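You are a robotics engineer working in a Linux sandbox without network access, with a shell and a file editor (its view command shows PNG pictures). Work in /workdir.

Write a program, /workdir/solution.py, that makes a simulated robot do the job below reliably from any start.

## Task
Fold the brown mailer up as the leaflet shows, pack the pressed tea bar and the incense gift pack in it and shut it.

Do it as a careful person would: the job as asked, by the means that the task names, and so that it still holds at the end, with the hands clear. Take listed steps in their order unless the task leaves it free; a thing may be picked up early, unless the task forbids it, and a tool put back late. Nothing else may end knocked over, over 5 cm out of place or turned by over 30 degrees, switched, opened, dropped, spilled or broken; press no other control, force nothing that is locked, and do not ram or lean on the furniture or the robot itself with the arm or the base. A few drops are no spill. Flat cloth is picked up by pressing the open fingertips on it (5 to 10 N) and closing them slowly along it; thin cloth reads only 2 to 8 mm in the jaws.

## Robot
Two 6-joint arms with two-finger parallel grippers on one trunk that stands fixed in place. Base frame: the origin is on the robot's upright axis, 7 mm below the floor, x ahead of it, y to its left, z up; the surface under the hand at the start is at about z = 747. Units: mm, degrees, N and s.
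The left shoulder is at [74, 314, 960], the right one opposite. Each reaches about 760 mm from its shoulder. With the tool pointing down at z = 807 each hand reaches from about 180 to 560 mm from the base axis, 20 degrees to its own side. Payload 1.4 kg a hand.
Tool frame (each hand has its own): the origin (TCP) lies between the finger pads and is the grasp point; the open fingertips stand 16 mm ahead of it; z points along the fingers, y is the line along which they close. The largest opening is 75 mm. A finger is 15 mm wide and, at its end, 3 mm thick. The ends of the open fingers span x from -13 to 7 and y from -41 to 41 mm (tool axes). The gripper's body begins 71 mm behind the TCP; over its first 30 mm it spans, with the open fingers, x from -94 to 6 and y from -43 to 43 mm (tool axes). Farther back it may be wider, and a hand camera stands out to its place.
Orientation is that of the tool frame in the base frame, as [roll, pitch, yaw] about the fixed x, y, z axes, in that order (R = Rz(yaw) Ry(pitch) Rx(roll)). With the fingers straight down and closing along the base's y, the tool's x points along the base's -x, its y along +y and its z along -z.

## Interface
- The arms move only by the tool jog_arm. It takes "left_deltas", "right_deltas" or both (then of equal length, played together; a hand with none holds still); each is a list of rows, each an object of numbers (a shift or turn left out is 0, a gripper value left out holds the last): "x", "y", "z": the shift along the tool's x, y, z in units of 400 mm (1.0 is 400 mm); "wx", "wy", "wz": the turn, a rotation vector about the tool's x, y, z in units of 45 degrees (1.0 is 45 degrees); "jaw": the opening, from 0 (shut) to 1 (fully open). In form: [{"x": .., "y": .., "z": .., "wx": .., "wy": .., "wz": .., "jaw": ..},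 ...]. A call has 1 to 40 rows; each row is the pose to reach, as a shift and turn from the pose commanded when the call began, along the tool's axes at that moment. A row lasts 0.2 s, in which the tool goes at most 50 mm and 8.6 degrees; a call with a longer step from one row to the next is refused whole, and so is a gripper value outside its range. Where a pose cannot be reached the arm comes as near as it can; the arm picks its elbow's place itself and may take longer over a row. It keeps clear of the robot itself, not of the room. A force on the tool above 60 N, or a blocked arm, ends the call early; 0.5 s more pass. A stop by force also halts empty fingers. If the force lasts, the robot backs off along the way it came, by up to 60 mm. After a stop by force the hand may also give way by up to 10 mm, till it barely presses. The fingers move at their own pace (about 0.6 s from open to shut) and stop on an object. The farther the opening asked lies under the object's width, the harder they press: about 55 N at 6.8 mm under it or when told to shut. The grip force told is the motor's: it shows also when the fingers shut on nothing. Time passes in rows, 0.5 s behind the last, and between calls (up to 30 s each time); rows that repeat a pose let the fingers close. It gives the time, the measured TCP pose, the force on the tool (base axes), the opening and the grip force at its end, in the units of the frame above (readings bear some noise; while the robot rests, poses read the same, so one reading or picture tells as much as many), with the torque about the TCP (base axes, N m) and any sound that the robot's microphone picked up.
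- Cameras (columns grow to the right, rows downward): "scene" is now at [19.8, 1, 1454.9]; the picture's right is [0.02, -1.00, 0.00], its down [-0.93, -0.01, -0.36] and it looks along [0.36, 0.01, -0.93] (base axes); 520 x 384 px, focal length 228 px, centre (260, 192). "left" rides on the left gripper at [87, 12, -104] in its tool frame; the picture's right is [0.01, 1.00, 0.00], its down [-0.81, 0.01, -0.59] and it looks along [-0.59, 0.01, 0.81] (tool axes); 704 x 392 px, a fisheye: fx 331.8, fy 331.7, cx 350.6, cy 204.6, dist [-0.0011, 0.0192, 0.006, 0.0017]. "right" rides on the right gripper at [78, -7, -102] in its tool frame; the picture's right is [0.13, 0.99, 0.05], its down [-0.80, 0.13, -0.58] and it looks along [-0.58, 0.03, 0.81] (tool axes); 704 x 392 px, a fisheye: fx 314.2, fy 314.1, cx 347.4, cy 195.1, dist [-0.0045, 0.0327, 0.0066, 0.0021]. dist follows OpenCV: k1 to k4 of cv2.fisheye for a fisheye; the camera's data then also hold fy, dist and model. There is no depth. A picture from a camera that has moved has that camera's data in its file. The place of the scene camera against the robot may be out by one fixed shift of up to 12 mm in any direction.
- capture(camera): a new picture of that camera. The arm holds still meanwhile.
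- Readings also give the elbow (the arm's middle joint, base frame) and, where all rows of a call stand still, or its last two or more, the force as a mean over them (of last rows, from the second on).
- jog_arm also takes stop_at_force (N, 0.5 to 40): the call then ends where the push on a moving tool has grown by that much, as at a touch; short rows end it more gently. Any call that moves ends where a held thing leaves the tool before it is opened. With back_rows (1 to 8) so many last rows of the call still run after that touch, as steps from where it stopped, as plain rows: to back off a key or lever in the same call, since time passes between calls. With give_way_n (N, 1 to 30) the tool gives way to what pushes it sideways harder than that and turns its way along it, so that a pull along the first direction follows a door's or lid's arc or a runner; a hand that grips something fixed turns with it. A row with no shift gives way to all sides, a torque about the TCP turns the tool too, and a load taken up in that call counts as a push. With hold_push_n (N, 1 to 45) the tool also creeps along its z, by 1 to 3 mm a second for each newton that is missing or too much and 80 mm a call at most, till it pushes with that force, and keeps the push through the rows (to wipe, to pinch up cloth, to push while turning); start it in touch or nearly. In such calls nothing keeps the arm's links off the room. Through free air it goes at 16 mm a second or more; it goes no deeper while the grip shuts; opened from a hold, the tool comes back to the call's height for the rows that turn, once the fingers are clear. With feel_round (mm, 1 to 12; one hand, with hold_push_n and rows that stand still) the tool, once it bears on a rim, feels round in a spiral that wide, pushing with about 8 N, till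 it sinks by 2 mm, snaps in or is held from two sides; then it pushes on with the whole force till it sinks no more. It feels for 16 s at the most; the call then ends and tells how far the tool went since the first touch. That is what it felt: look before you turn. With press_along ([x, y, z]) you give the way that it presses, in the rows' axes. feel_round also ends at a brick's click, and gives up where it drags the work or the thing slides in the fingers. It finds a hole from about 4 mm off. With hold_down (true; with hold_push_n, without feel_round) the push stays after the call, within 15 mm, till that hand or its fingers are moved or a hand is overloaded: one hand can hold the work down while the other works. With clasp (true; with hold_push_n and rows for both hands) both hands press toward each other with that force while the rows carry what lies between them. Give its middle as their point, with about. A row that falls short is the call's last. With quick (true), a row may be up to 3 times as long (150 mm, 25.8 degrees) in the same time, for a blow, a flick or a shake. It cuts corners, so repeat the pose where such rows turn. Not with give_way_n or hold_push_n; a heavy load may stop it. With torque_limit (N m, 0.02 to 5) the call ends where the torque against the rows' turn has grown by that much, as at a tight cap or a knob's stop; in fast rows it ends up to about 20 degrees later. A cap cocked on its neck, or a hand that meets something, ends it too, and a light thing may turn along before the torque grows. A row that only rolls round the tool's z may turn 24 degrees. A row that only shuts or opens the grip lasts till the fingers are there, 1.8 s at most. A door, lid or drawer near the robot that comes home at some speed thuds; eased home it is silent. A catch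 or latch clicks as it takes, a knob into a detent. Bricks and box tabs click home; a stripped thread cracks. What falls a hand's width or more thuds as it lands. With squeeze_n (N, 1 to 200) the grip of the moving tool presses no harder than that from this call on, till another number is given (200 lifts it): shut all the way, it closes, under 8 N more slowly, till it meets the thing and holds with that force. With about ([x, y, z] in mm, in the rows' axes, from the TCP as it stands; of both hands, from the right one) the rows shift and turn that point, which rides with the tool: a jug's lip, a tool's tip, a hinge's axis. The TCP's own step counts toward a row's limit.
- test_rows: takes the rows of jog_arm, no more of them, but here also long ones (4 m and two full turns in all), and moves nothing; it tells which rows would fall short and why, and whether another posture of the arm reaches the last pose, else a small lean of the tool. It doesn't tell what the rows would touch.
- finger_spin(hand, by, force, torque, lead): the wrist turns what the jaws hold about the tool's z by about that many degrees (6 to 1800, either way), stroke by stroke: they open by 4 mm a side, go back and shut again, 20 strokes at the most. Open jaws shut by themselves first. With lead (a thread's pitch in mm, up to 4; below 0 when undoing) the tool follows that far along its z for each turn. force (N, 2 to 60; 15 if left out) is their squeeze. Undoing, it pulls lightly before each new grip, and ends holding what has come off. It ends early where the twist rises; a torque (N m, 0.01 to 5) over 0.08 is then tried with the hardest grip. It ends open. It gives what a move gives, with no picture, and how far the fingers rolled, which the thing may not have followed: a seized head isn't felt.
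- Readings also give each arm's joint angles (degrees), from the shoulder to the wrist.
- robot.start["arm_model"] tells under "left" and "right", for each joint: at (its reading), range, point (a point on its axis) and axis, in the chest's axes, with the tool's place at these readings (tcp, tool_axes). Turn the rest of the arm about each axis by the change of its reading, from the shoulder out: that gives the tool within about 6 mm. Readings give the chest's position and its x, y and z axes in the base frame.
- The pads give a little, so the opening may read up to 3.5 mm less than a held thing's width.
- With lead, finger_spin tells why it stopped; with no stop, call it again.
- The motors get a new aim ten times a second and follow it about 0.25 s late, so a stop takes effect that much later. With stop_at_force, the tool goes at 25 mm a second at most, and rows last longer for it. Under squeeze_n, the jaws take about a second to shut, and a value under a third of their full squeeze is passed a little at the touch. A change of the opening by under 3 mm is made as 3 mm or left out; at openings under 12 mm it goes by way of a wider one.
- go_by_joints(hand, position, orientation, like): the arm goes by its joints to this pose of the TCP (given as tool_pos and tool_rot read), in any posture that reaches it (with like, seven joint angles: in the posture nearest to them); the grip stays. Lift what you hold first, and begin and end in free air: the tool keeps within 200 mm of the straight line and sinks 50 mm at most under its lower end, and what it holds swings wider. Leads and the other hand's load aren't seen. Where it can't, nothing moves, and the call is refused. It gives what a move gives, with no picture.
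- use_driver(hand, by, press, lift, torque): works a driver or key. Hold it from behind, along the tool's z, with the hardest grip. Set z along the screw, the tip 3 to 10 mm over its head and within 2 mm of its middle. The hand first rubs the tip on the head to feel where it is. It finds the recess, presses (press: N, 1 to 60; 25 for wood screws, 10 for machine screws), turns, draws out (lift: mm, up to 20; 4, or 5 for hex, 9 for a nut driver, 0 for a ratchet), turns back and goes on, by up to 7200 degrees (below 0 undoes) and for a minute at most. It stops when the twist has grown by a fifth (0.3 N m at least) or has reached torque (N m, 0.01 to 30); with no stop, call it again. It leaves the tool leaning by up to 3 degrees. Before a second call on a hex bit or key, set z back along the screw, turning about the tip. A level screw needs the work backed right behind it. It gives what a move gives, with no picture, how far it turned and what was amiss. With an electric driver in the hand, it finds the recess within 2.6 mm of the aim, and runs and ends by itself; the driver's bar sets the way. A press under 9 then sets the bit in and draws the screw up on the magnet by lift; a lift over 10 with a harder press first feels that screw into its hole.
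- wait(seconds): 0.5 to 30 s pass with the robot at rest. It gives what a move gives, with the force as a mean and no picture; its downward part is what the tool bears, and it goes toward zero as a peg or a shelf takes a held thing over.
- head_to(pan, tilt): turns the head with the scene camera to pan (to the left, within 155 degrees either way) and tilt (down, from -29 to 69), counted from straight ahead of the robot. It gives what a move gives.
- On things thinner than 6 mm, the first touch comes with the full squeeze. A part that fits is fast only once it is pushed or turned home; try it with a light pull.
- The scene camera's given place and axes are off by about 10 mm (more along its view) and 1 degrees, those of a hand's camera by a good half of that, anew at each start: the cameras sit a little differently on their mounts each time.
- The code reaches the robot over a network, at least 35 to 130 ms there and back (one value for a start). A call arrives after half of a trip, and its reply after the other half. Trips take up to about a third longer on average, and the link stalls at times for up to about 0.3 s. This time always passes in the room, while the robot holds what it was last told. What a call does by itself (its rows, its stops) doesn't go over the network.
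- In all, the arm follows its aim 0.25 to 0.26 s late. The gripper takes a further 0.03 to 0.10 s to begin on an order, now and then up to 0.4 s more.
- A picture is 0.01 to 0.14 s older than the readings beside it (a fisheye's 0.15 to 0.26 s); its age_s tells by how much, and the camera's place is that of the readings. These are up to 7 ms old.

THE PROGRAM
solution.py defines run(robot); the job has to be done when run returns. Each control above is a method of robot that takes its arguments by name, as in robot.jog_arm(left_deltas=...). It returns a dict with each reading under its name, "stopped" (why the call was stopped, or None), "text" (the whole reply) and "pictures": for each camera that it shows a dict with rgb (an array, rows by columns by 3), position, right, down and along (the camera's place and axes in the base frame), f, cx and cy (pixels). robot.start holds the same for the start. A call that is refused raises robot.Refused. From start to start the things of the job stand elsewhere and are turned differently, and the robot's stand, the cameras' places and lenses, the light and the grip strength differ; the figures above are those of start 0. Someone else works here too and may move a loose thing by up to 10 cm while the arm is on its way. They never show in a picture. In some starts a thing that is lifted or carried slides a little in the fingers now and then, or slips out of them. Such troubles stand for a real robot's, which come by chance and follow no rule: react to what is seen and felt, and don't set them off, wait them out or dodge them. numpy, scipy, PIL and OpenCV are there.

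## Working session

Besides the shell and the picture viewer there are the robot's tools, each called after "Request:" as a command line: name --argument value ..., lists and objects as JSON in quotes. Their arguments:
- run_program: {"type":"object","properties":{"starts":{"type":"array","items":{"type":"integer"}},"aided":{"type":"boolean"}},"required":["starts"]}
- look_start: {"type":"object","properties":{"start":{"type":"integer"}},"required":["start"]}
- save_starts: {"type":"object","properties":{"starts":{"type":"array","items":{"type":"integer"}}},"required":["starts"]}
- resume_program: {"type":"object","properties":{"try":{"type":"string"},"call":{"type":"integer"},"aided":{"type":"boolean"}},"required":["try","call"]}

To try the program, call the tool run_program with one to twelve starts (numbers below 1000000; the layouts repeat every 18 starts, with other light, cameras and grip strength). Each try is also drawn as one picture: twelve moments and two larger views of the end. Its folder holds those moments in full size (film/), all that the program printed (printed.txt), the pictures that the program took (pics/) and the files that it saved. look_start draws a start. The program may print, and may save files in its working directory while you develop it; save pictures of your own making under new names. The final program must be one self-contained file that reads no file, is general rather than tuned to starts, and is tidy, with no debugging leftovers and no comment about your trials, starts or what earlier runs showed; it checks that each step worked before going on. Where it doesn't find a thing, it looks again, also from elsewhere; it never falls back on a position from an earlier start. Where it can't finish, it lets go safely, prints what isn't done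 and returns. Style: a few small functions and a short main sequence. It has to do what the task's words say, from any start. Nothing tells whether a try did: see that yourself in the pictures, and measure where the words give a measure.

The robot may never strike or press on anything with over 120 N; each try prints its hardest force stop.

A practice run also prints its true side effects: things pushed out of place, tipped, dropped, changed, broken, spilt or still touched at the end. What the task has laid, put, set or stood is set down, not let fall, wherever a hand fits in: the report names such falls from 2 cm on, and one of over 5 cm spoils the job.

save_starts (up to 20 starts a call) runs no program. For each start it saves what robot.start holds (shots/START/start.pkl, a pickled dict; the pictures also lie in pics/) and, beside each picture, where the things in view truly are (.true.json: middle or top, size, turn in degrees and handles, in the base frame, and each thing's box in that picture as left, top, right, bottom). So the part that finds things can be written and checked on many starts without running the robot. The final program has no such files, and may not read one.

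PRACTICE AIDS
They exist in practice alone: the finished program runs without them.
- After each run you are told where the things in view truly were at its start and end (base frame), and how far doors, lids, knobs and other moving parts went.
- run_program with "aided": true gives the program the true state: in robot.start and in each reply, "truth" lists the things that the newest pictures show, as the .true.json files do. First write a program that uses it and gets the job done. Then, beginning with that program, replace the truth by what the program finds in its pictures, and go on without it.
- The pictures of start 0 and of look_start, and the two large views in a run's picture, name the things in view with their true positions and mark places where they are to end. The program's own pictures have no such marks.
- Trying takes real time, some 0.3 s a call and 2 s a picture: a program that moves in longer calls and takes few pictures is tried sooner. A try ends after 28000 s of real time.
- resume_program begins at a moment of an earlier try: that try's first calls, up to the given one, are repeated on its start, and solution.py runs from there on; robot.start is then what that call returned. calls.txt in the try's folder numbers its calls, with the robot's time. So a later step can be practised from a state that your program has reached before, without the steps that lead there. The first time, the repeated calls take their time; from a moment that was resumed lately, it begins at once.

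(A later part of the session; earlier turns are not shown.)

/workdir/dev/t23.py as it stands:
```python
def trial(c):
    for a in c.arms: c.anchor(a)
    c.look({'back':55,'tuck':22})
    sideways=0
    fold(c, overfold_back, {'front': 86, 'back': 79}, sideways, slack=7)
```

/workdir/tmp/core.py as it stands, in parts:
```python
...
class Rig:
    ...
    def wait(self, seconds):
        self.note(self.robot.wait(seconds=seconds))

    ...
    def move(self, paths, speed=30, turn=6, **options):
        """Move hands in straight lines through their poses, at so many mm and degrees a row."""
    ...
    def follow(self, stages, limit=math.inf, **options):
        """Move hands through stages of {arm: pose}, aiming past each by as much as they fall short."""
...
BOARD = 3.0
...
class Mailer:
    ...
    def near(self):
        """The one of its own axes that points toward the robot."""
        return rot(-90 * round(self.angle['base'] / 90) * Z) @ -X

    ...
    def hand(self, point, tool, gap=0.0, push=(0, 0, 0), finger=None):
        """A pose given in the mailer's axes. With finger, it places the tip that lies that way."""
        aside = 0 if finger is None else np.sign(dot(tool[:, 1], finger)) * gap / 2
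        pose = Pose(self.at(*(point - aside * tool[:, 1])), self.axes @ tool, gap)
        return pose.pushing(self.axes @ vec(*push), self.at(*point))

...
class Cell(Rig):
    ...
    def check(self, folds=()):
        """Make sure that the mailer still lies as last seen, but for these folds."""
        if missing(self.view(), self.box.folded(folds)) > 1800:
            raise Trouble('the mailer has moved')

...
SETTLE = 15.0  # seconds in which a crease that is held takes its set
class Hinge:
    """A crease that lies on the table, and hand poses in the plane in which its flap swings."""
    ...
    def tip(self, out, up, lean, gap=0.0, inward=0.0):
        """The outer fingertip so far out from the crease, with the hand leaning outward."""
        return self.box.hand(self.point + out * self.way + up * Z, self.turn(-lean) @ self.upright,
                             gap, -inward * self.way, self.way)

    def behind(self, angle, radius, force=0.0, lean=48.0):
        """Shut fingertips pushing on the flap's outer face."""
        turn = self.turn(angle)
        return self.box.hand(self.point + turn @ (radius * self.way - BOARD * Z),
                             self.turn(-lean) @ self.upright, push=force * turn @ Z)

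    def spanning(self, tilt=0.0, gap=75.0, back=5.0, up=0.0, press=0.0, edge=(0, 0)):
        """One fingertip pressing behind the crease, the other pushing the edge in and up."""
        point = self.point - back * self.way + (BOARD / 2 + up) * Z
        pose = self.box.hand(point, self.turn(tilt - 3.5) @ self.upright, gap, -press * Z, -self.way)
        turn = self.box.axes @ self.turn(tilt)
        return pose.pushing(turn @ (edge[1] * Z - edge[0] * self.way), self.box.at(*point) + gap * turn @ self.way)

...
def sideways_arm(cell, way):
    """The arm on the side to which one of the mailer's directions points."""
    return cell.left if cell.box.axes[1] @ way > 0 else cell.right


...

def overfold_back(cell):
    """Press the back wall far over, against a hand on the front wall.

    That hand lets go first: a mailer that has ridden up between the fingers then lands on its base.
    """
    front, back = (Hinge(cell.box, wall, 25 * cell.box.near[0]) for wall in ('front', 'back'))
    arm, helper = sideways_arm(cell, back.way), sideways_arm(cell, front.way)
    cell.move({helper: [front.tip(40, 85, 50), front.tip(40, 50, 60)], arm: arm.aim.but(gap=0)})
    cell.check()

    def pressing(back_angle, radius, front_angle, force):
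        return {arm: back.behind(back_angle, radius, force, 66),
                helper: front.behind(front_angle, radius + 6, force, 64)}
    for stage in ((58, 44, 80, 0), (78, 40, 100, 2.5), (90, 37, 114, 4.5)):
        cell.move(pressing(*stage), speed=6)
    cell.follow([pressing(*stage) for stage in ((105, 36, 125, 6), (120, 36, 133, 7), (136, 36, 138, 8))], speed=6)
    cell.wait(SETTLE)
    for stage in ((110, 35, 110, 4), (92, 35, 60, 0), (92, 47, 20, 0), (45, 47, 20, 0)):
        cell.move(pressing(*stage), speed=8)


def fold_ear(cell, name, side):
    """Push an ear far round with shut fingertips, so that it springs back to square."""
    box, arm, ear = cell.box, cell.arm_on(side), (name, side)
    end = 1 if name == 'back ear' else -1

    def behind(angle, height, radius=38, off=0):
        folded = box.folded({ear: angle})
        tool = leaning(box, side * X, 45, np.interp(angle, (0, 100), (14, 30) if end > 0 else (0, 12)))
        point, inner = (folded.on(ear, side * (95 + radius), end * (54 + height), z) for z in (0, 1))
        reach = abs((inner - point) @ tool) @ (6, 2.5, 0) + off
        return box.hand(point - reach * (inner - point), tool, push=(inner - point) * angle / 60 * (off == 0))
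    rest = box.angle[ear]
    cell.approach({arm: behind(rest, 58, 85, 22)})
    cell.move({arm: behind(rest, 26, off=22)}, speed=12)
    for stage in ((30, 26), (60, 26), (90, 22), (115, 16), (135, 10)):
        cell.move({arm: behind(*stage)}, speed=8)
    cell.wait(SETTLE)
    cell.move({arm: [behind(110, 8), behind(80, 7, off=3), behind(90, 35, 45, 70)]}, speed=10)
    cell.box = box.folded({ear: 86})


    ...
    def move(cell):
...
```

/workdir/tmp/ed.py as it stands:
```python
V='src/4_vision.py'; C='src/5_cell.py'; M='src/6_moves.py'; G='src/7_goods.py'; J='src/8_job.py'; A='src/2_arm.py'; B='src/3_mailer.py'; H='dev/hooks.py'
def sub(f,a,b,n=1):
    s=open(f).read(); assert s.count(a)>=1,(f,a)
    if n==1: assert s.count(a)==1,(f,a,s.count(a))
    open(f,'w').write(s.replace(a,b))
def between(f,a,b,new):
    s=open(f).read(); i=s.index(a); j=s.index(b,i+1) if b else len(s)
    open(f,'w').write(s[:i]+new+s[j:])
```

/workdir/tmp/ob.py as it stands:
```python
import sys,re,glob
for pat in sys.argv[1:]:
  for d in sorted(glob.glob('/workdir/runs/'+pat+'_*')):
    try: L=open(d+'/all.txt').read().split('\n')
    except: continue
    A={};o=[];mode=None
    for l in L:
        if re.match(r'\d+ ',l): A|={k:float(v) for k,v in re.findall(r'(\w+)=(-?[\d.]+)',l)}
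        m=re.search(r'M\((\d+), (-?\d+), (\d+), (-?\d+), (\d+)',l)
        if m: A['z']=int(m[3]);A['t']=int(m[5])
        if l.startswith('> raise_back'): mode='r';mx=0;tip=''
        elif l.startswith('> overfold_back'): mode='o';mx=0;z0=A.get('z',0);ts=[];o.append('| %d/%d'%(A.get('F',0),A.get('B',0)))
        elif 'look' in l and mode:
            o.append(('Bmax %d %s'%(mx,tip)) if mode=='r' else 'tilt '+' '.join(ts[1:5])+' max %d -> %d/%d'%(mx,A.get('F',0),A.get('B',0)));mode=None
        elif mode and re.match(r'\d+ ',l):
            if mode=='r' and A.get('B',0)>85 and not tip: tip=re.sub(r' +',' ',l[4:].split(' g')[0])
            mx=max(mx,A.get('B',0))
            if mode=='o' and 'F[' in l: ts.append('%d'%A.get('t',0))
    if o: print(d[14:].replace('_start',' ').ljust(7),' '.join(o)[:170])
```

```bash
cd /workdir && ./a 086_start15 233 258 | grep -v "^ *pic" | cut -c1-150; python3 tmp/ob.py 086; ./a 084_start15 203 222 | cut -c1-150;  ./a 080_start97 255 275 | cut -c1-150 | grep -A12 overfold_back
```

```text
233 l[8.6 298.1 148.5] F[-1 0 0] g0.0/42 r[-27. -92.9 48.4] F[0 1 1] g0.0/43 | 
235 l[-25. 90.4 40. ] F[1 0 1] g0.0/43 r[-27.8 -67.4 46.6] F[-1 -1 2] g0.0/42 | M(383, -16, 749, -2, 0)
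236 l[-25.9 81. 33.2] F[2 1 -1] g0.0/42 r[-27.7 -66.7 47.1] F[1 -2 0] g0.0/42 | M(385, -23, 755, -1, 7)
237 l[-26.5 63.9 39. ] F[1 1 -2] g0.0/42 r[-27.3 -50. 43.6] F[0 -1 2] g0.0/42 | B=58 F=83 Lo=-2 M(386, -13, 787, -1, 11)
238 l[-28.4 55.6 35.2] F[-1 4 1] g0.0/42 r[-26.9 -41.3 34.7] F[0 -3 1] g0.0/42 | F=80 M(391, -14, 787, -1, 10)
239 l[-32.3 44.7 28.3] F[-1 2 1] g0.0/43 r[-31.5 -34.2 22.6] F[-1 -2 0] g0.0/42 | B=64 M(390, -23, 788, -1, 12)
240 l[-22.6 44.1 38.6] F[-1 -1 -1] g0.0/42 r[-23.4 -31.6 36. ] F[-2 -1 -1] g0.0/42 | B=65 M(399, -22, 800, -2, 13)
241 l[-24.6 45.9 39.7] F[1 0 -2] g0.0/42 r[-25.4 -32. 37.8] F[1 0 -1] g0.0/42 | B=64 M(398, -23, 802, -3, 12)
242 l[-23.5 42.6 26.7] F[-1 3 0] g0.0/42 r[-25.1 -30.7 25.8] F[-1 -3 0] g0.0/43 | B=66 M(399, -24, 793, -3, 14)
243 l[-25.7 39.4 30.5] F[1 1 -2] g0.0/43 r[-23.5 -27.7 34.4] F[2 -1 -3] g0.0/42 | B=67 M(402, -24, 800, -3, 16)
244 l[-25.5 38.1 33.2] F[1 1 0] g0.0/42 r[-26.2 -27.3 33.9] F[2 -1 -2] g0.0/43 | B=67 M(401, -25, 803, -3, 15)
245 l[-22.8 34.9 19. ] F[0 2 1] g0.0/43 r[-24.2 -25.1 26.5] F[-2 -2 0] g0.0/43 | B=68 M(403, -22, 797, -2, 15)
246 l[-29. 31.6 24.1] F[2 1 -2] g0.0/42 r[-26.3 -23.8 27.4] F[2 -1 -1] g0.0/42 | B=69 M(400, -20, 799, -1, 12)
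247 l[-26.4 30.9 25.5] F[-2 2 1] g0.0/42 r[-25.9 -23.8 26.9] F[-2 -1 0] g0.0/42 | M(402, -21, 800, -2, 11)
248 | M(402, -21, 801, -2, 11)
249 l[-31.6 42.1 31.7] F[1 1 1] g0.0/42 r[-35.6 -38.8 33.1] F[0 0 1] g0.0/42 | B=63 M(395, -34, 795, -3, 16)
250 l[-27.4 57.3 34.8] F[1 -1 -2] g0.0/43 r[-26. -77.6 32.9] F[0 0 0] g0.0/42 | M(402, -64, 779, -3, 23)
251 l[-25.7 57.1 47.7] F[1 0 -2] g0.0/42 r[-23.3 -104.4 15.7] F[0 -1 1] g0.0/43 | B=56 Lo=-0 M(403, -84, 764, -1, 16)
252 l[-25.3 89.8 31.8] F[-2 0 1] g0.0/42 r[-23.3 -104.4 15.8] F[-1 1 1] g0.0/43 | B=54
253 l[-28.6 200.1 78.5] F[-2 -1 0] g0.0/43 r[-22. -202.3 80.5] F[0 0 -1] g0.0/42 | M(403, -90, 749, -1, 0)
254 l[5.6 301.2 152. ] F[1 1 0] g75.1/0 r[13.2 -260.2 150.8] F[0 0 -1] g74.8/0 | 
 look 257 pics 4 (584, [0, 861, 0]) [393.9 -90. ] -1 err [-9.1 0. ] -0.2 B=4 Lid=-7 Rfe=4 | true F=80 B=53
carry right [-25, -1] 3
258 l[-17.6 374.5 153.7] F[-1 0 -2] g75.1/0 | 
086 15  | 0/0 tilt 0 7 11 10 max 69 -> 80/54 | 80/52 tilt 0 3 11 11 max 71 -> 80/54 | 80/52 tilt 0 3 11 11 max 72 -> 80/54 | 80/52 tilt 0 1 10 13 max 69 -> 88/56
204 l[-28. 200.1 81.5] F[1 0 0] g0.0/38 | 
205 l[-26.1 31.8 79.1] F[-2 1 1] g0.0/38 | 
207 l[-20.9 26.8 3.9] F[0 2 2] g0.0/39 | 
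208 l[-24.8 32.9 -4. ] F[1 -2 20] g0.0/38 | 
209 r[-24.5 -201.4 77.3] F[2 0 0] g0.0/39 | 
210 r[-24.1 -128.8 71.6] F[1 -1 0] g0.0/39 | 
212 r[-26.5 -83.6 31.4] F[1 0 -1] g0.0/39 | 
213 r[-25.3 -57.4 46.2] F[1 -4 -1] g0.0/39 | F=87 M(385, -18, 749, 0, 0)
214 r[-28.9 -39.6 39.1] F[-1 -5 3] g0.0/39 | F=112
215 r[-23.1 -36.6 44.8] F[-1 -3 -1] g0.0/40 | F=112
216 r[-22.3 -21.7 33.5] F[1 -3 4] g0.0/40 | F=135 Lfe=-1 Rfe=-1
217 | 
218 r[-25.7 -144. 82.8] F[-1 0 -2] g0.0/39 | F=80
219 l[-26.4 102.1 83.5] F[-1 0 -1] g0.0/39 | 
220 l[-28. 200. 78.] F[-2 -1 0] g0.0/39 r[-24.7 -198.9 79.3] F[0 1 -1] g0.0/40 | 
221 l[7.5 299.6 151.3] F[-1 0 -1] g74.5/0 r[13.5 -259.8 151.4] F[0 0 -2] g75.1/0 | 
 look 224 pics 66 (747, [0, 0, 0]) [376.6 -19.3] -0 err [-8.4 -1.3] -0.4 Rfe=5 | true F=80
```

```bash
cd /workdir && cp -r src tmp/src_ctx10b && cat > tmp/e1.py <<'EOF'
exec(open('tmp/ed.py').read())
between(M,'    def behind(self, angle','    def spanning(','''    def behind(self, angle, radius, force=0.0, lean=48.0, gap=0.0):
        """The outer fingertip pushing on the flap's outer face."""
        turn = self.turn(angle)
        return self.box.hand(self.point + turn @ (radius * self.way - BOARD * Z),
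                             self.turn(-lean) @ self.upright, gap, force * turn @ Z, self.way)

''')
between(M,'def overfold_back(','def fold_ear(','''def overfold_back(cell):
    """Press the back wall far over, against a hand on the front wall.

    The mailer tends to ride up between the fingers while its walls lean outward. So the push on the
    back wall begins low, and the other hand forks the front wall's edge and is the first to let go.
    """
    front, back = (Hinge(cell.box, wall, 25 * cell.box.near[0]) for wall in ('front', 'back'))
    arm, helper = sideways_arm(cell, back.way), sideways_arm(cell, front.way)
    cell.move({helper: [front.tip(50, 90, 50, 15), front.tip(40, 72, 50, 15)], arm: back.tip(150, 70, 62)})
    cell.check()

    def pressing(back_angle, radius, front_angle, force, lean=64, gap=0):
        return {arm: back.behind(back_angle, radius, force, 66),
                helper: front.behind(front_angle, 46 if gap else 42, force, lean, gap)}
    for stage in ((45, 30, 76, 0, 50, 15), (58, 24, 82, 0, 50, 15), (64, 23, 96, 2, 50, 15),
                  (72, 23, 110, 3.5, 50, 15), (88, 30, 121, 5, 60, 15)):
        cell.move(pressing(*stage), speed=6)
    cell.follow([pressing(*stage) for stage in ((105, 36, 125, 6), (120, 36, 133, 7), (136, 36, 138, 8))], speed=6)
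    cell.wait(SETTLE)
    for stage in ((110, 35, 110, 4), (92, 35, 60, 0), (92, 47, 25, 0), (45, 47, 25, 0)):
        cell.move(pressing(*stage), speed=8)


''')
EOF
python3 tmp/e1.py && sed -i 's/    sideways=0/    sideways=0\n    global TRIES; TRIES=2/' dev/t23.py && ./mk t23 084_start15 side
```

```text
resume 084_start15 225
```

Request:
resume_program --try "084_start15" --call 280 --aided true

```text
start 15: the program ran to its end; ended at 740 s after 55 calls; force stops 0; side effects: none; picture: runs/087_start15/film.png
truly, at the start (base frame, mm): brown mailer middle [311.0, -31.0, 749.0], turned -88.0 degrees; pressed tea bar middle [225.0, 351.0, 756.0], turned -180.0 degrees; brown mailer inside top [315.0, -31.0, 750.0], turned -88.0 degrees; incense gift pack middle [577.0, -173.0, 756.0], turned 33.0 degrees; brown mailer left inner wall middle [303.0, 162.0, 749.0], turned to 0.0 degrees (shut 90.0, open 0.0); brown mailer left wall top middle [304.0, 130.0, 749.0], turned to 0.0 degrees (shut 90.0, open 0.0); brown mailer left outer wall middle [306.0, 97.0, 749.0], turned to -0.0 degrees (shut 90.0, open 0.0); brown mailer left back ear middle [388.0, 91.0, 749.0], turned to 0.0 degrees (shut 90.0, open 0.0); brown mailer left front ear middle [224.0, 84.0, 749.0], turned to -0.0 degrees (shut 90.0, open 0.0); brown mailer left lid wing middle [472.0, 84.0, 749.0], turned to 0.0 degrees (shut 90.0, open 0.0); brown mailer right inner wall middle [318.0, -224.0, 749.0], turned to 0.0 degrees (shut 90.0, open 0.0); brown mailer back wall middle [394.0, -28.0, 749.0], turned to -0.0 degrees (shut 90.0, open 0.0); brown mailer lid middle [476.0, -24.0, 749.0], turned to -0.0 degrees (shut 90.0, open 0.0); brown mailer right wall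 top middle [317.0, -192.0, 749.0], turned to 0.0 degrees (shut 90.0, open 0.0); brown mailer front wall middle [228.0, -34.0, 749.0], turned to 0.0 degrees (shut 90.0, open 0.0); brown mailer right outer wall middle [316.0, -159.0, 749.0], turned to -0.0 degrees (shut 90.0, open 0.0)
truly, at the end (base frame, mm): brown mailer middle [384.0, -54.0, 749.0], turned 2.0 degrees; pressed tea bar middle [225.0, 351.0, 756.0], turned -180.0 degrees; brown mailer inside top [384.0, -50.0, 750.0], turned 2.0 degrees; incense gift pack middle [396.0, -410.0, 756.0], turned 0.0 degrees; brown mailer tuck flap middle [379.0, 61.0, 927.0], turned to 22.8 degrees (shut 90.0, open 0.0); brown mailer front wall middle [386.0, -111.0, 778.0], turned to 84.2 degrees (shut 90.0, open 0.0); brown mailer lid middle [380.0, 42.0, 852.0], turned to 0.2 degrees (shut 90.0, open 0.0); brown mailer right lid wing middle [489.0, 46.0, 853.0], turned to 0.1 degrees (shut 90.0, open 0.0); brown mailer right front ear middle [505.0, -106.0, 777.0], turned to -0.9 degrees (shut 90.0, open 0.0); brown mailer left front ear middle [268.0, -116.0, 777.0], turned to -0.9 degrees (shut 90.0, open 0.0); brown mailer left lid wing middle [272.0, 37.0, 853.0], turned to 0.4 degrees (shut 90.0, open 0.0); brown mailer back wall middle [381.0, 11.0, 776.0], turned to 67.9 degrees (shut 90.0, open 0.0); brown mailer right back ear middle [500.0, 15.0, 775.0], turned to 0.1 degrees (shut 90.0, open 0.0); leaflet middle [705.0, 215.0, 880.0], turned -79.0 degrees; brown mailer right outer wall middle [512.0, -49.0, 749.0], turned to 0.0 degrees (shut 90.0, open 0.0); brown mailer left outer wall middle [256.0, -59.0, 749.0], turned to 0.0 degrees (shut 90.0, open 0.0)
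truly, parts that move: brown mailer left inner wall turns from 90 (shut) to 0 (open) degrees: 0 at the start, 0 to 0 on the way, 0 at the end; brown mailer left wall top turns from 90 (shut) to 0 (open) degrees: 0 at the start, 0 to 0.1 on the way, 0 at the end; brown mailer left outer wall turns from 90 (shut) to 0 (open) degrees: -0 at the start, -0 to 0.1 on the way, 0 at the end; brown mailer left back ear turns from 90 (shut) to 0 (open) degrees: 0 at the start, 0 to 0.1 on the way, 0.1 at the end; brown mailer left front ear turns from 90 (shut) to 0 (open) degrees: -0 at the start, -10.1 to -0 on the way, -0.9 at the end; brown mailer left lid wing turns from 90 (shut) to 0 (open) degrees: 0 at the start, 0 to 0.4 on the way, 0.4 at the end; brown mailer right inner wall turns from 90 (shut) to 0 (open) degrees: 0 at the start, 0 to 0 on the way, 0 at the end; brown mailer back wall turns from 90 (shut) to 0 (open) degrees: -0 at the start, -0 to 120.7 on the way, 67.9 at the end
```

```bash
cd /workdir && ./a 087_start15 233 260 | grep -v "^ *pic" | cut -c1-150; python3 tmp/ob.py 087
```

```text
233 l[-25.7 204.2 69.5] F[0 0 1] g0.0/42 r[-27.6 -89.4 79.2] F[0 0 1] g15.1/0 | 
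235 l[-27.9 78.2 19. ] F[1 0 1] g0.0/43 r[-27.8 -64.6 49. ] F[0 -1 2] g15.1/0 | 
236 l[-28. 70. 17.4] F[1 1 0] g0.0/42 r[-26.3 -60.1 49.3] F[1 -1 -1] g15.1/0 | F=78 M(385, -17, 750, 0, 1)
237 l[-29.4 67.7 18.2] F[0 2 -1] g0.0/42 r[-24.9 -47.4 52.2] F[0 -2 0] g15.1/1 | F=92 M(385, -12, 754, 0, 2)
238 l[-30.2 62.2 20.5] F[0 3 -2] g0.0/42 r[-24.3 -34.8 51.1] F[-2 -3 1] g15.1/0 | B=56 F=116 M(384, -17, 754, 0, 5)
239 l[-27.9 55.2 29.5] F[2 2 -2] g0.0/43 r[-25.9 -28.5 46.4] F[1 -2 3] g14.8/0 | B=59 F=134 M(384, -22, 758, -1, 10)
240 l[-28.6 49.2 24.9] F[1 5 -3] g0.0/42 r[-28.2 -32.7 35.8] F[-2 -4 4] g0.0/42 | B=76 F=136 M(381, -30, 749, 0, 0)
241 l[-21.2 44.7 38.6] F[0 3 -2] g0.0/42 r[-25.6 -32.2 36.5] F[-2 -2 4] g0.0/43 | B=88 M(384, -30, 749, 0, 0)
242 l[-26.6 44.3 39.2] F[1 2 -2] g0.0/42 r[-25. -32.3 37. ] F[-1 -2 2] g0.0/42 | M(384, -29, 749, -1, 0)
243 l[-22.3 44.8 27.6] F[-1 5 2] g0.0/42 r[-18.9 -26.4 35.6] F[-1 -4 5] g0.0/42 | B=97 F=138 Lfe=-2 Rfe=-2 M(389, -24, 749, 0, 0)
244 l[-28.1 40.3 31.6] F[2 5 0] g0.0/43 r[-21.5 -26.5 36. ] F[2 -4 3] g0.0/43 | B=103 Lfe=-3 Rfe=-3 M(387, -25, 749, 0, 0)
245 l[-23. 38.3 35.7] F[-1 4 1] g0.0/43 r[-22.4 -26.5 35.4] F[2 -4 5] g0.0/43 | B=104 F=138 M(386, -25, 749, 0, 0)
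246 l[-24.1 31.1 28.6] F[-1 5 4] g0.0/43 r[-25.5 -25.8 33.7] F[2 -5 8] g0.0/42 | B=121 Lfe=-4 Rfe=-4 M(383, -24, 749, -1, 0)
247 | F=140 Lfe=-8 Rfe=-8
248 l[-31.3 44.6 30. ] F[1 1 1] g0.0/42 r[-25.8 -37.4 46.4] F[-2 -1 0] g0.0/43 | B=90 F=125 Lfe=-1 Rfe=-1 M(383, -27, 749, 0, 0)
249 l[-27.5 56.7 35. ] F[0 -1 -1] g0.0/42 r[-24.2 -76.3 34.6] F[-3 1 1] g0.0/43 | F=84 B=69 M(383, -30, 749, 0, 0)
250 l[-27.3 56.1 47.4] F[2 0 -2] g0.0/42 r[-25.2 -93.4 16. ] F[-1 0 0] g0.0/42 | B=68 M(383, -35, 749, 1, 0)
251 l[-26.2 88.8 31.6] F[-2 -1 1] g0.0/43 r[-25.2 -93.4 16. ] F[-2 1 2] g0.0/42 | 
252 l[-26.5 200.2 78.5] F[-2 -2 2] g0.0/42 r[-21.2 -202.5 78.1] F[-2 1 0] g0.0/42 | 
253 l[3.7 298.9 152.7] F[0 0 -1] g75.1/0 r[13.7 -259.8 150.6] F[1 -1 0] g75.1/0 | 
 look 256 pics 4 (517, [0, 1791, 0]) [374.5 -35.8] 1 err [-8.5 -0.8] -0.1 Rfe=6 | true F=84 B=68
> overfold_back @256
257 l[-27.4 204.2 69.8] F[-1 0 2] g0.0/41 r[-24.5 -90.5 79.4] F[1 1 0] g15.1/0 | 
259 l[-24.4 77.3 20.5] F[-2 1 1] g0.0/41 r[-24.8 -63.5 53. ] F[0 -1 2] g15.4/0 | M(385, -31, 749, 1, 0)
260 l[-23.9 71.2 18.8] F[-1 0 1] g0.0/40 r[-25.3 -58.3 54.5] F[1 -1 -1] g15.1/0 | F=85 M(384, -30, 749, 1, 0)
087 15  | 0/0 tilt 0 1 2 5 max 121 -> 84/68 | 84/68 tilt 0 0 2 0 max 120 -> 84/68
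```

```bash
cd /workdir && cat > tmp/e1.py <<'EOF'
exec(open('tmp/ed.py').read())
between(M,'    def pressing(back_angle','def fold_ear(','''    def pressing(on_back, on_front, force, lean=64, gap=0):
        return {arm: back.behind(*on_back, force, 66), helper: front.behind(*on_front, force, lean, gap)}
    for stage in (((45, 30), (76, 46), 0), ((58, 24), (82, 46), 0), ((64, 23), (96, 45), 2),
                  ((72, 23), (110, 44), 3.5)):
        cell.move(pressing(*stage, 50, 15), speed=6)
    cell.move(pressing((90, 26), (120, 42), 5, 60, 15), speed=6)
    stages = ((105, 37), (123, 40), 6), ((121, 41), (130, 38), 7), ((137, 42), (137, 37), 8)
    cell.follow([pressing(*stage) for stage in stages], speed=6)
    cell.wait(SETTLE)
    for stage in (((110, 38), (110, 40), 4), ((92, 38), (60, 42), 0), ((92, 47), (25, 45), 0),
                  ((45, 47), (25, 45), 0)):
        cell.move(pressing(*stage), speed=8)


''')
EOF
python3 tmp/e1.py && ./mk t23 084_start15 side
```

```text
resume 084_start15 225
```

Request:
resume_program --try "084_start15" --call 280 --aided true

```text
start 15: the program ran to its end; ended at 744 s after 58 calls; force stops 0; side effects: none; picture: runs/088_start15/film.png
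truly, at the start (base frame, mm): brown mailer middle [311.0, -31.0, 749.0], turned -88.0 degrees; pressed tea bar middle [225.0, 351.0, 756.0], turned -180.0 degrees; brown mailer inside top [315.0, -31.0, 750.0], turned -88.0 degrees; incense gift pack middle [577.0, -173.0, 756.0], turned 33.0 degrees; brown mailer left inner wall middle [303.0, 162.0, 749.0], turned to 0.0 degrees (shut 90.0, open 0.0); brown mailer left wall top middle [304.0, 130.0, 749.0], turned to 0.0 degrees (shut 90.0, open 0.0); brown mailer left outer wall middle [306.0, 97.0, 749.0], turned to -0.0 degrees (shut 90.0, open 0.0); brown mailer left back ear middle [388.0, 91.0, 749.0], turned to 0.0 degrees (shut 90.0, open 0.0); brown mailer left front ear middle [224.0, 84.0, 749.0], turned to -0.0 degrees (shut 90.0, open 0.0); brown mailer left lid wing middle [472.0, 84.0, 749.0], turned to 0.0 degrees (shut 90.0, open 0.0); brown mailer right inner wall middle [318.0, -224.0, 749.0], turned to 0.0 degrees (shut 90.0, open 0.0); brown mailer back wall middle [394.0, -28.0, 749.0], turned to -0.0 degrees (shut 90.0, open 0.0); brown mailer lid middle [476.0, -24.0, 749.0], turned to -0.0 degrees (shut 90.0, open 0.0); brown mailer right wall top middle [317.0, -192.0, 749.0], turned to 0.0 degrees (shut 90.0, open 0.0); brown mailer front wall middle [228.0, -34.0, 749.0], turned to 0.0 degrees (shut 90.0, open 0.0); brown mailer right outer wall middle [316.0, -159.0, 749.0], turned to -0.0 degrees (shut 90.0, open 0.0)
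truly, at the end (base frame, mm): brown mailer middle [392.0, -63.0, 749.0], turned 2.0 degrees; pressed tea bar middle [225.0, 351.0, 756.0], turned -180.0 degrees; brown mailer inside top [392.0, -59.0, 750.0], turned 2.0 degrees; incense gift pack middle [396.0, -410.0, 756.0], turned 0.0 degrees; brown mailer tuck flap middle [388.0, 71.0, 919.0], turned to 22.8 degrees (shut 90.0, open 0.0); brown mailer front wall middle [394.0, -118.0, 778.0], turned to 88.1 degrees (shut 90.0, open 0.0); brown mailer lid middle [389.0, 43.0, 847.0], turned to -0.1 degrees (shut 90.0, open 0.0); brown mailer right lid wing middle [497.0, 47.0, 848.0], turned to 0.1 degrees (shut 90.0, open 0.0); brown mailer left front ear middle [276.0, -127.0, 777.0], turned to -11.7 degrees (shut 90.0, open 0.0); brown mailer right front ear middle [513.0, -119.0, 777.0], turned to -11.7 degrees (shut 90.0, open 0.0); brown mailer left lid wing middle [280.0, 40.0, 848.0], turned to 0.4 degrees (shut 90.0, open 0.0); brown mailer back wall middle [390.0, 5.0, 775.0], turned to 61.9 degrees (shut 90.0, open 0.0); brown mailer right back ear middle [509.0, 8.0, 774.0], turned to 0.1 degrees (shut 90.0, open 0.0); brown mailer left outer wall middle [265.0, -68.0, 749.0], turned to 0.0 degrees (shut 90.0, open 0.0); leaflet middle [705.0, 215.0, 880.0], turned -79.0 degrees; brown mailer right outer wall middle [520.0, -59.0, 749.0], turned to 0.0 degrees (shut 90.0, open 0.0)
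truly, parts that move: brown mailer left inner wall turns from 90 (shut) to 0 (open) degrees: 0 at the start, 0 to 0 on the way, 0 at the end; brown mailer left wall top turns from 90 (shut) to 0 (open) degrees: 0 at the start, 0 to 0.1 on the way, 0 at the end; brown mailer left outer wall turns from 90 (shut) to 0 (open) degrees: -0 at the start, -0 to 2.5 on the way, 0 at the end; brown mailer left back ear turns from 90 (shut) to 0 (open) degrees: 0 at the start, 0 to 0.1 on the way, 0.1 at the end; brown mailer left front ear turns from 90 (shut) to 0 (open) degrees: -0 at the start, -26 to -0 on the way, -11.7 at the end; brown mailer left lid wing turns from 90 (shut) to 0 (open) degrees: 0 at the start, 0 to 0.4 on the way, 0.4 at the end; brown mailer right inner wall turns from 90 (shut) to 0 (open) degrees: 0 at the start, 0 to 0 on the way, 0 at the end; brown mailer back wall turns from 90 (shut) to 0 (open) degrees: -0 at the start, -0 to 111.9 on the way, 61.9 at the end
```

```bash
cd /workdir && ./a 088_start15 233 258 | grep -v "^ *pic" | cut -c1-150; python3 tmp/ob.py 088
```

```text
233 l[-27.6 204.2 68.9] F[0 0 1] g0.0/42 r[-27.5 -89.2 78.8] F[-1 0 1] g15.1/0 | 
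235 l[-27.5 78.7 18.1] F[1 0 1] g0.0/43 r[-26.5 -64.1 49.3] F[0 -1 2] g15.1/0 | 
236 l[-28.2 70.4 17.2] F[1 1 1] g0.0/42 r[-25.9 -59.7 49.8] F[1 0 -2] g15.1/0 | F=78 M(385, -17, 751, 0, 2)
237 l[-28.2 67.3 18.8] F[0 2 0] g0.0/42 r[-24.9 -48.5 50.8] F[-2 -1 1] g15.1/1 | F=92 M(385, -13, 754, 0, 3)
238 l[-27.3 62.3 22.3] F[0 4 -2] g0.0/42 r[-23.7 -34.9 49.3] F[-3 -3 2] g15.1/0 | F=114 M(387, -11, 760, -1, 11)
239 l[-26.9 54.9 25. ] F[1 2 -2] g0.0/43 r[-26.5 -29.5 47.4] F[0 -2 3] g15.1/1 | F=129 M(386, -15, 762, 0, 14)
240 l[-26.6 48.5 26.2] F[0 3 -2] g0.0/42 r[-27.4 -33.9 40. ] F[0 -3 5] g0.0/42 | F=136 Lfe=-2 Rfe=-2 M(386, -21, 763, 0, 14)
241 l[-25.9 48. 32.8] F[0 4 -4] g0.0/42 r[-26.3 -34.1 40.3] F[-1 -4 6] g0.0/42 | F=137 Lfe=-4 Rfe=-4 M(387, -20, 766, 0, 18)
242 l[-25.5 48.3 35. ] F[0 6 -4] g0.0/42 r[-24.4 -33.5 39.6] F[-2 -6 5] g0.0/43 | F=138 Lfe=-6 Rfe=-6 M(388, -20, 767, 0, 19)
243 l[-18.5 45.1 27.4] F[-1 8 -2] g0.0/42 r[-19.8 -33.1 35. ] F[-1 -8 8] g0.0/42 | F=141 Lfe=-12 Lo=1 Rfe=-12 M(392, -20, 765, 0, 17)
244 l[-28.4 43.2 20.8] F[2 9 -4] g0.0/42 r[-26.8 -32.4 31.8] F[2 -9 9] g0.0/43 | F=144 Lfe=-16 Lo=2 Rfe=-16 Ro=1 M(384, -21, 761, 2, 12)
245 l[-28.2 42.1 18.3] F[-2 12 -1] g0.0/42 r[-26.5 -33.2 31.6] F[-1 -10 9] g0.0/42 | M(384, -22, 760, 2, 11)
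246 l[-27.8 39. 2.3] F[-2 18 2] g0.0/42 r[-24.1 -32.9 26.8] F[-2 -14 11] g0.0/43 | F=145 Lfe=-17 Lo=1 Rfe=-17 M(386, -26, 752, 3, 4)
247 l[-28.7 37.8 3.3] F[-4 16 3] g0.0/42 r[-24. -32.3 27.9] F[1 -12 6] g0.0/42 | 
248 l[-29. 37.1 3.6] F[-5 15 1] g0.0/42 r[-24. -31.9 27.7] F[1 -12 8] g0.0/42 | Lfe=-18 Rfe=-18 M(387, -26, 752, 3, 4)
249 | F=148 Lfe=-26 Rfe=-26
250 l[-35.7 44.2 22.3] F[1 1 -1] g0.0/42 r[-30.8 -40.1 42.2] F[0 -1 -2] g0.0/42 | F=130 Lfe=-12 Rfe=-12 M(379, -20, 762, 3, 13)
251 l[-28. 56.6 35.7] F[0 -1 -1] g0.0/43 r[-25.2 -77.8 35.2] F[-2 1 1] g0.0/42 | F=88 M(382, -9, 769, -2, 21)
252 l[-29.9 56.7 44.7] F[2 0 -3] g0.0/42 r[-24.5 -97.2 15.2] F[-2 1 1] g0.0/42 | M(380, -7, 773, -2, 26)
253 l[-25.5 88.7 31.6] F[-1 0 0] g0.0/42 r[-24.3 -97.1 15.2] F[-1 0 1] g0.0/42 | B=54 Lo=0 M(389, -40, 749, 1, 0)
254 l[-28.1 200.8 78.3] F[-2 -2 1] g0.0/42 r[-21.9 -200.6 78.5] F[-2 1 1] g0.0/42 | 
255 l[6. 300.7 151.4] F[0 0 0] g75.1/0 r[13.9 -261.9 151.6] F[0 -1 -1] g75.1/0 | 
 look 258 pics 4 (548, [0, 946, 0]) [378.5 -39.7] 1 err [-10.5 0.3] 0.1 Rfe=19 Lfe=4 | true F=88 B=54 Rfe=-11 Lfe=-12
> overfold_back @258
088 15  | 0/0 tilt 0 2 3 11 max 54 -> 88/54 | 88/54 tilt 0 0 0 2 max 112 -> 88/62
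```

```bash
cd /workdir && ls && wc -l src/* && diff -r src tmp/src_ctx10b
```

```text
a
dd
dev
dry.py
m.py
mk
o
oe
oo
os
pics
runs
shots
solution.py
src
start0
tmp
  100 src/1_math.py
  240 src/2_arm.py
  149 src/3_mailer.py
  370 src/4_vision.py
  234 src/5_cell.py
  569 src/6_moves.py
  135 src/7_goods.py
  184 src/8_job.py
 1981 total
diff -r src/6_moves.py tmp/src_ctx10b/6_moves.py
31,32c31,32
<     def behind(self, angle, radius, force=0.0, lean=48.0, gap=0.0):
<         """The outer fingertip pushing on the flap's outer face."""
---
>     def behind(self, angle, radius, force=0.0, lean=48.0):
>         """Shut fingertips pushing on the flap's outer face."""
35c35
<                              self.turn(-lean) @ self.upright, gap, force * turn @ Z, self.way)
---
>                              self.turn(-lean) @ self.upright, push=force * turn @ Z)
319,320c319
<     The mailer tends to ride up between the fingers while its walls lean outward. So the push on the
<     back wall begins low, and the other hand forks the front wall's edge and is the first to let go.
---
>     That hand lets go first: a mailer that has ridden up between the fingers then lands on its base.
324c323
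<     cell.move({helper: [front.tip(50, 90, 50, 15), front.tip(40, 72, 50, 15)], arm: back.tip(150, 70, 62)})
---
>     cell.move({helper: [front.tip(40, 85, 50), front.tip(40, 50, 60)], arm: arm.aim.but(gap=0)})
327,334c326,331
<     def pressing(on_back, on_front, force, lean=64, gap=0):
<         return {arm: back.behind(*on_back, force, 66), helper: front.behind(*on_front, force, lean, gap)}
<     for stage in (((45, 30), (76, 46), 0), ((58, 24), (82, 46), 0), ((64, 23), (96, 45), 2),
<                   ((72, 23), (110, 44), 3.5)):
<         cell.move(pressing(*stage, 50, 15), speed=6)
<     cell.move(pressing((90, 26), (120, 42), 5, 60, 15), speed=6)
<     stages = ((105, 37), (123, 40), 6), ((121, 41), (130, 38), 7), ((137, 42), (137, 37), 8)
<     cell.follow([pressing(*stage) for stage in stages], speed=6)
---
>     def pressing(back_angle, radius, front_angle, force):
>         return {arm: back.behind(back_angle, radius, force, 66),
>                 helper: front.behind(front_angle, radius + 6, force, 64)}
>     for stage in ((58, 44, 80, 0), (78, 40, 100, 2.5), (90, 37, 114, 4.5)):
>         cell.move(pressing(*stage), speed=6)
>     cell.follow([pressing(*stage) for stage in ((105, 36, 125, 6), (120, 36, 133, 7), (136, 36, 138, 8))], speed=6)
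336,337c333
<     for stage in (((110, 38), (110, 40), 4), ((92, 38), (60, 42), 0), ((92, 47), (25, 45), 0),
<                   ((45, 47), (25, 45), 0)):
---
>     for stage in ((110, 35, 110, 4), (92, 35, 60, 0), (92, 47, 20, 0), (45, 47, 20, 0)):
```

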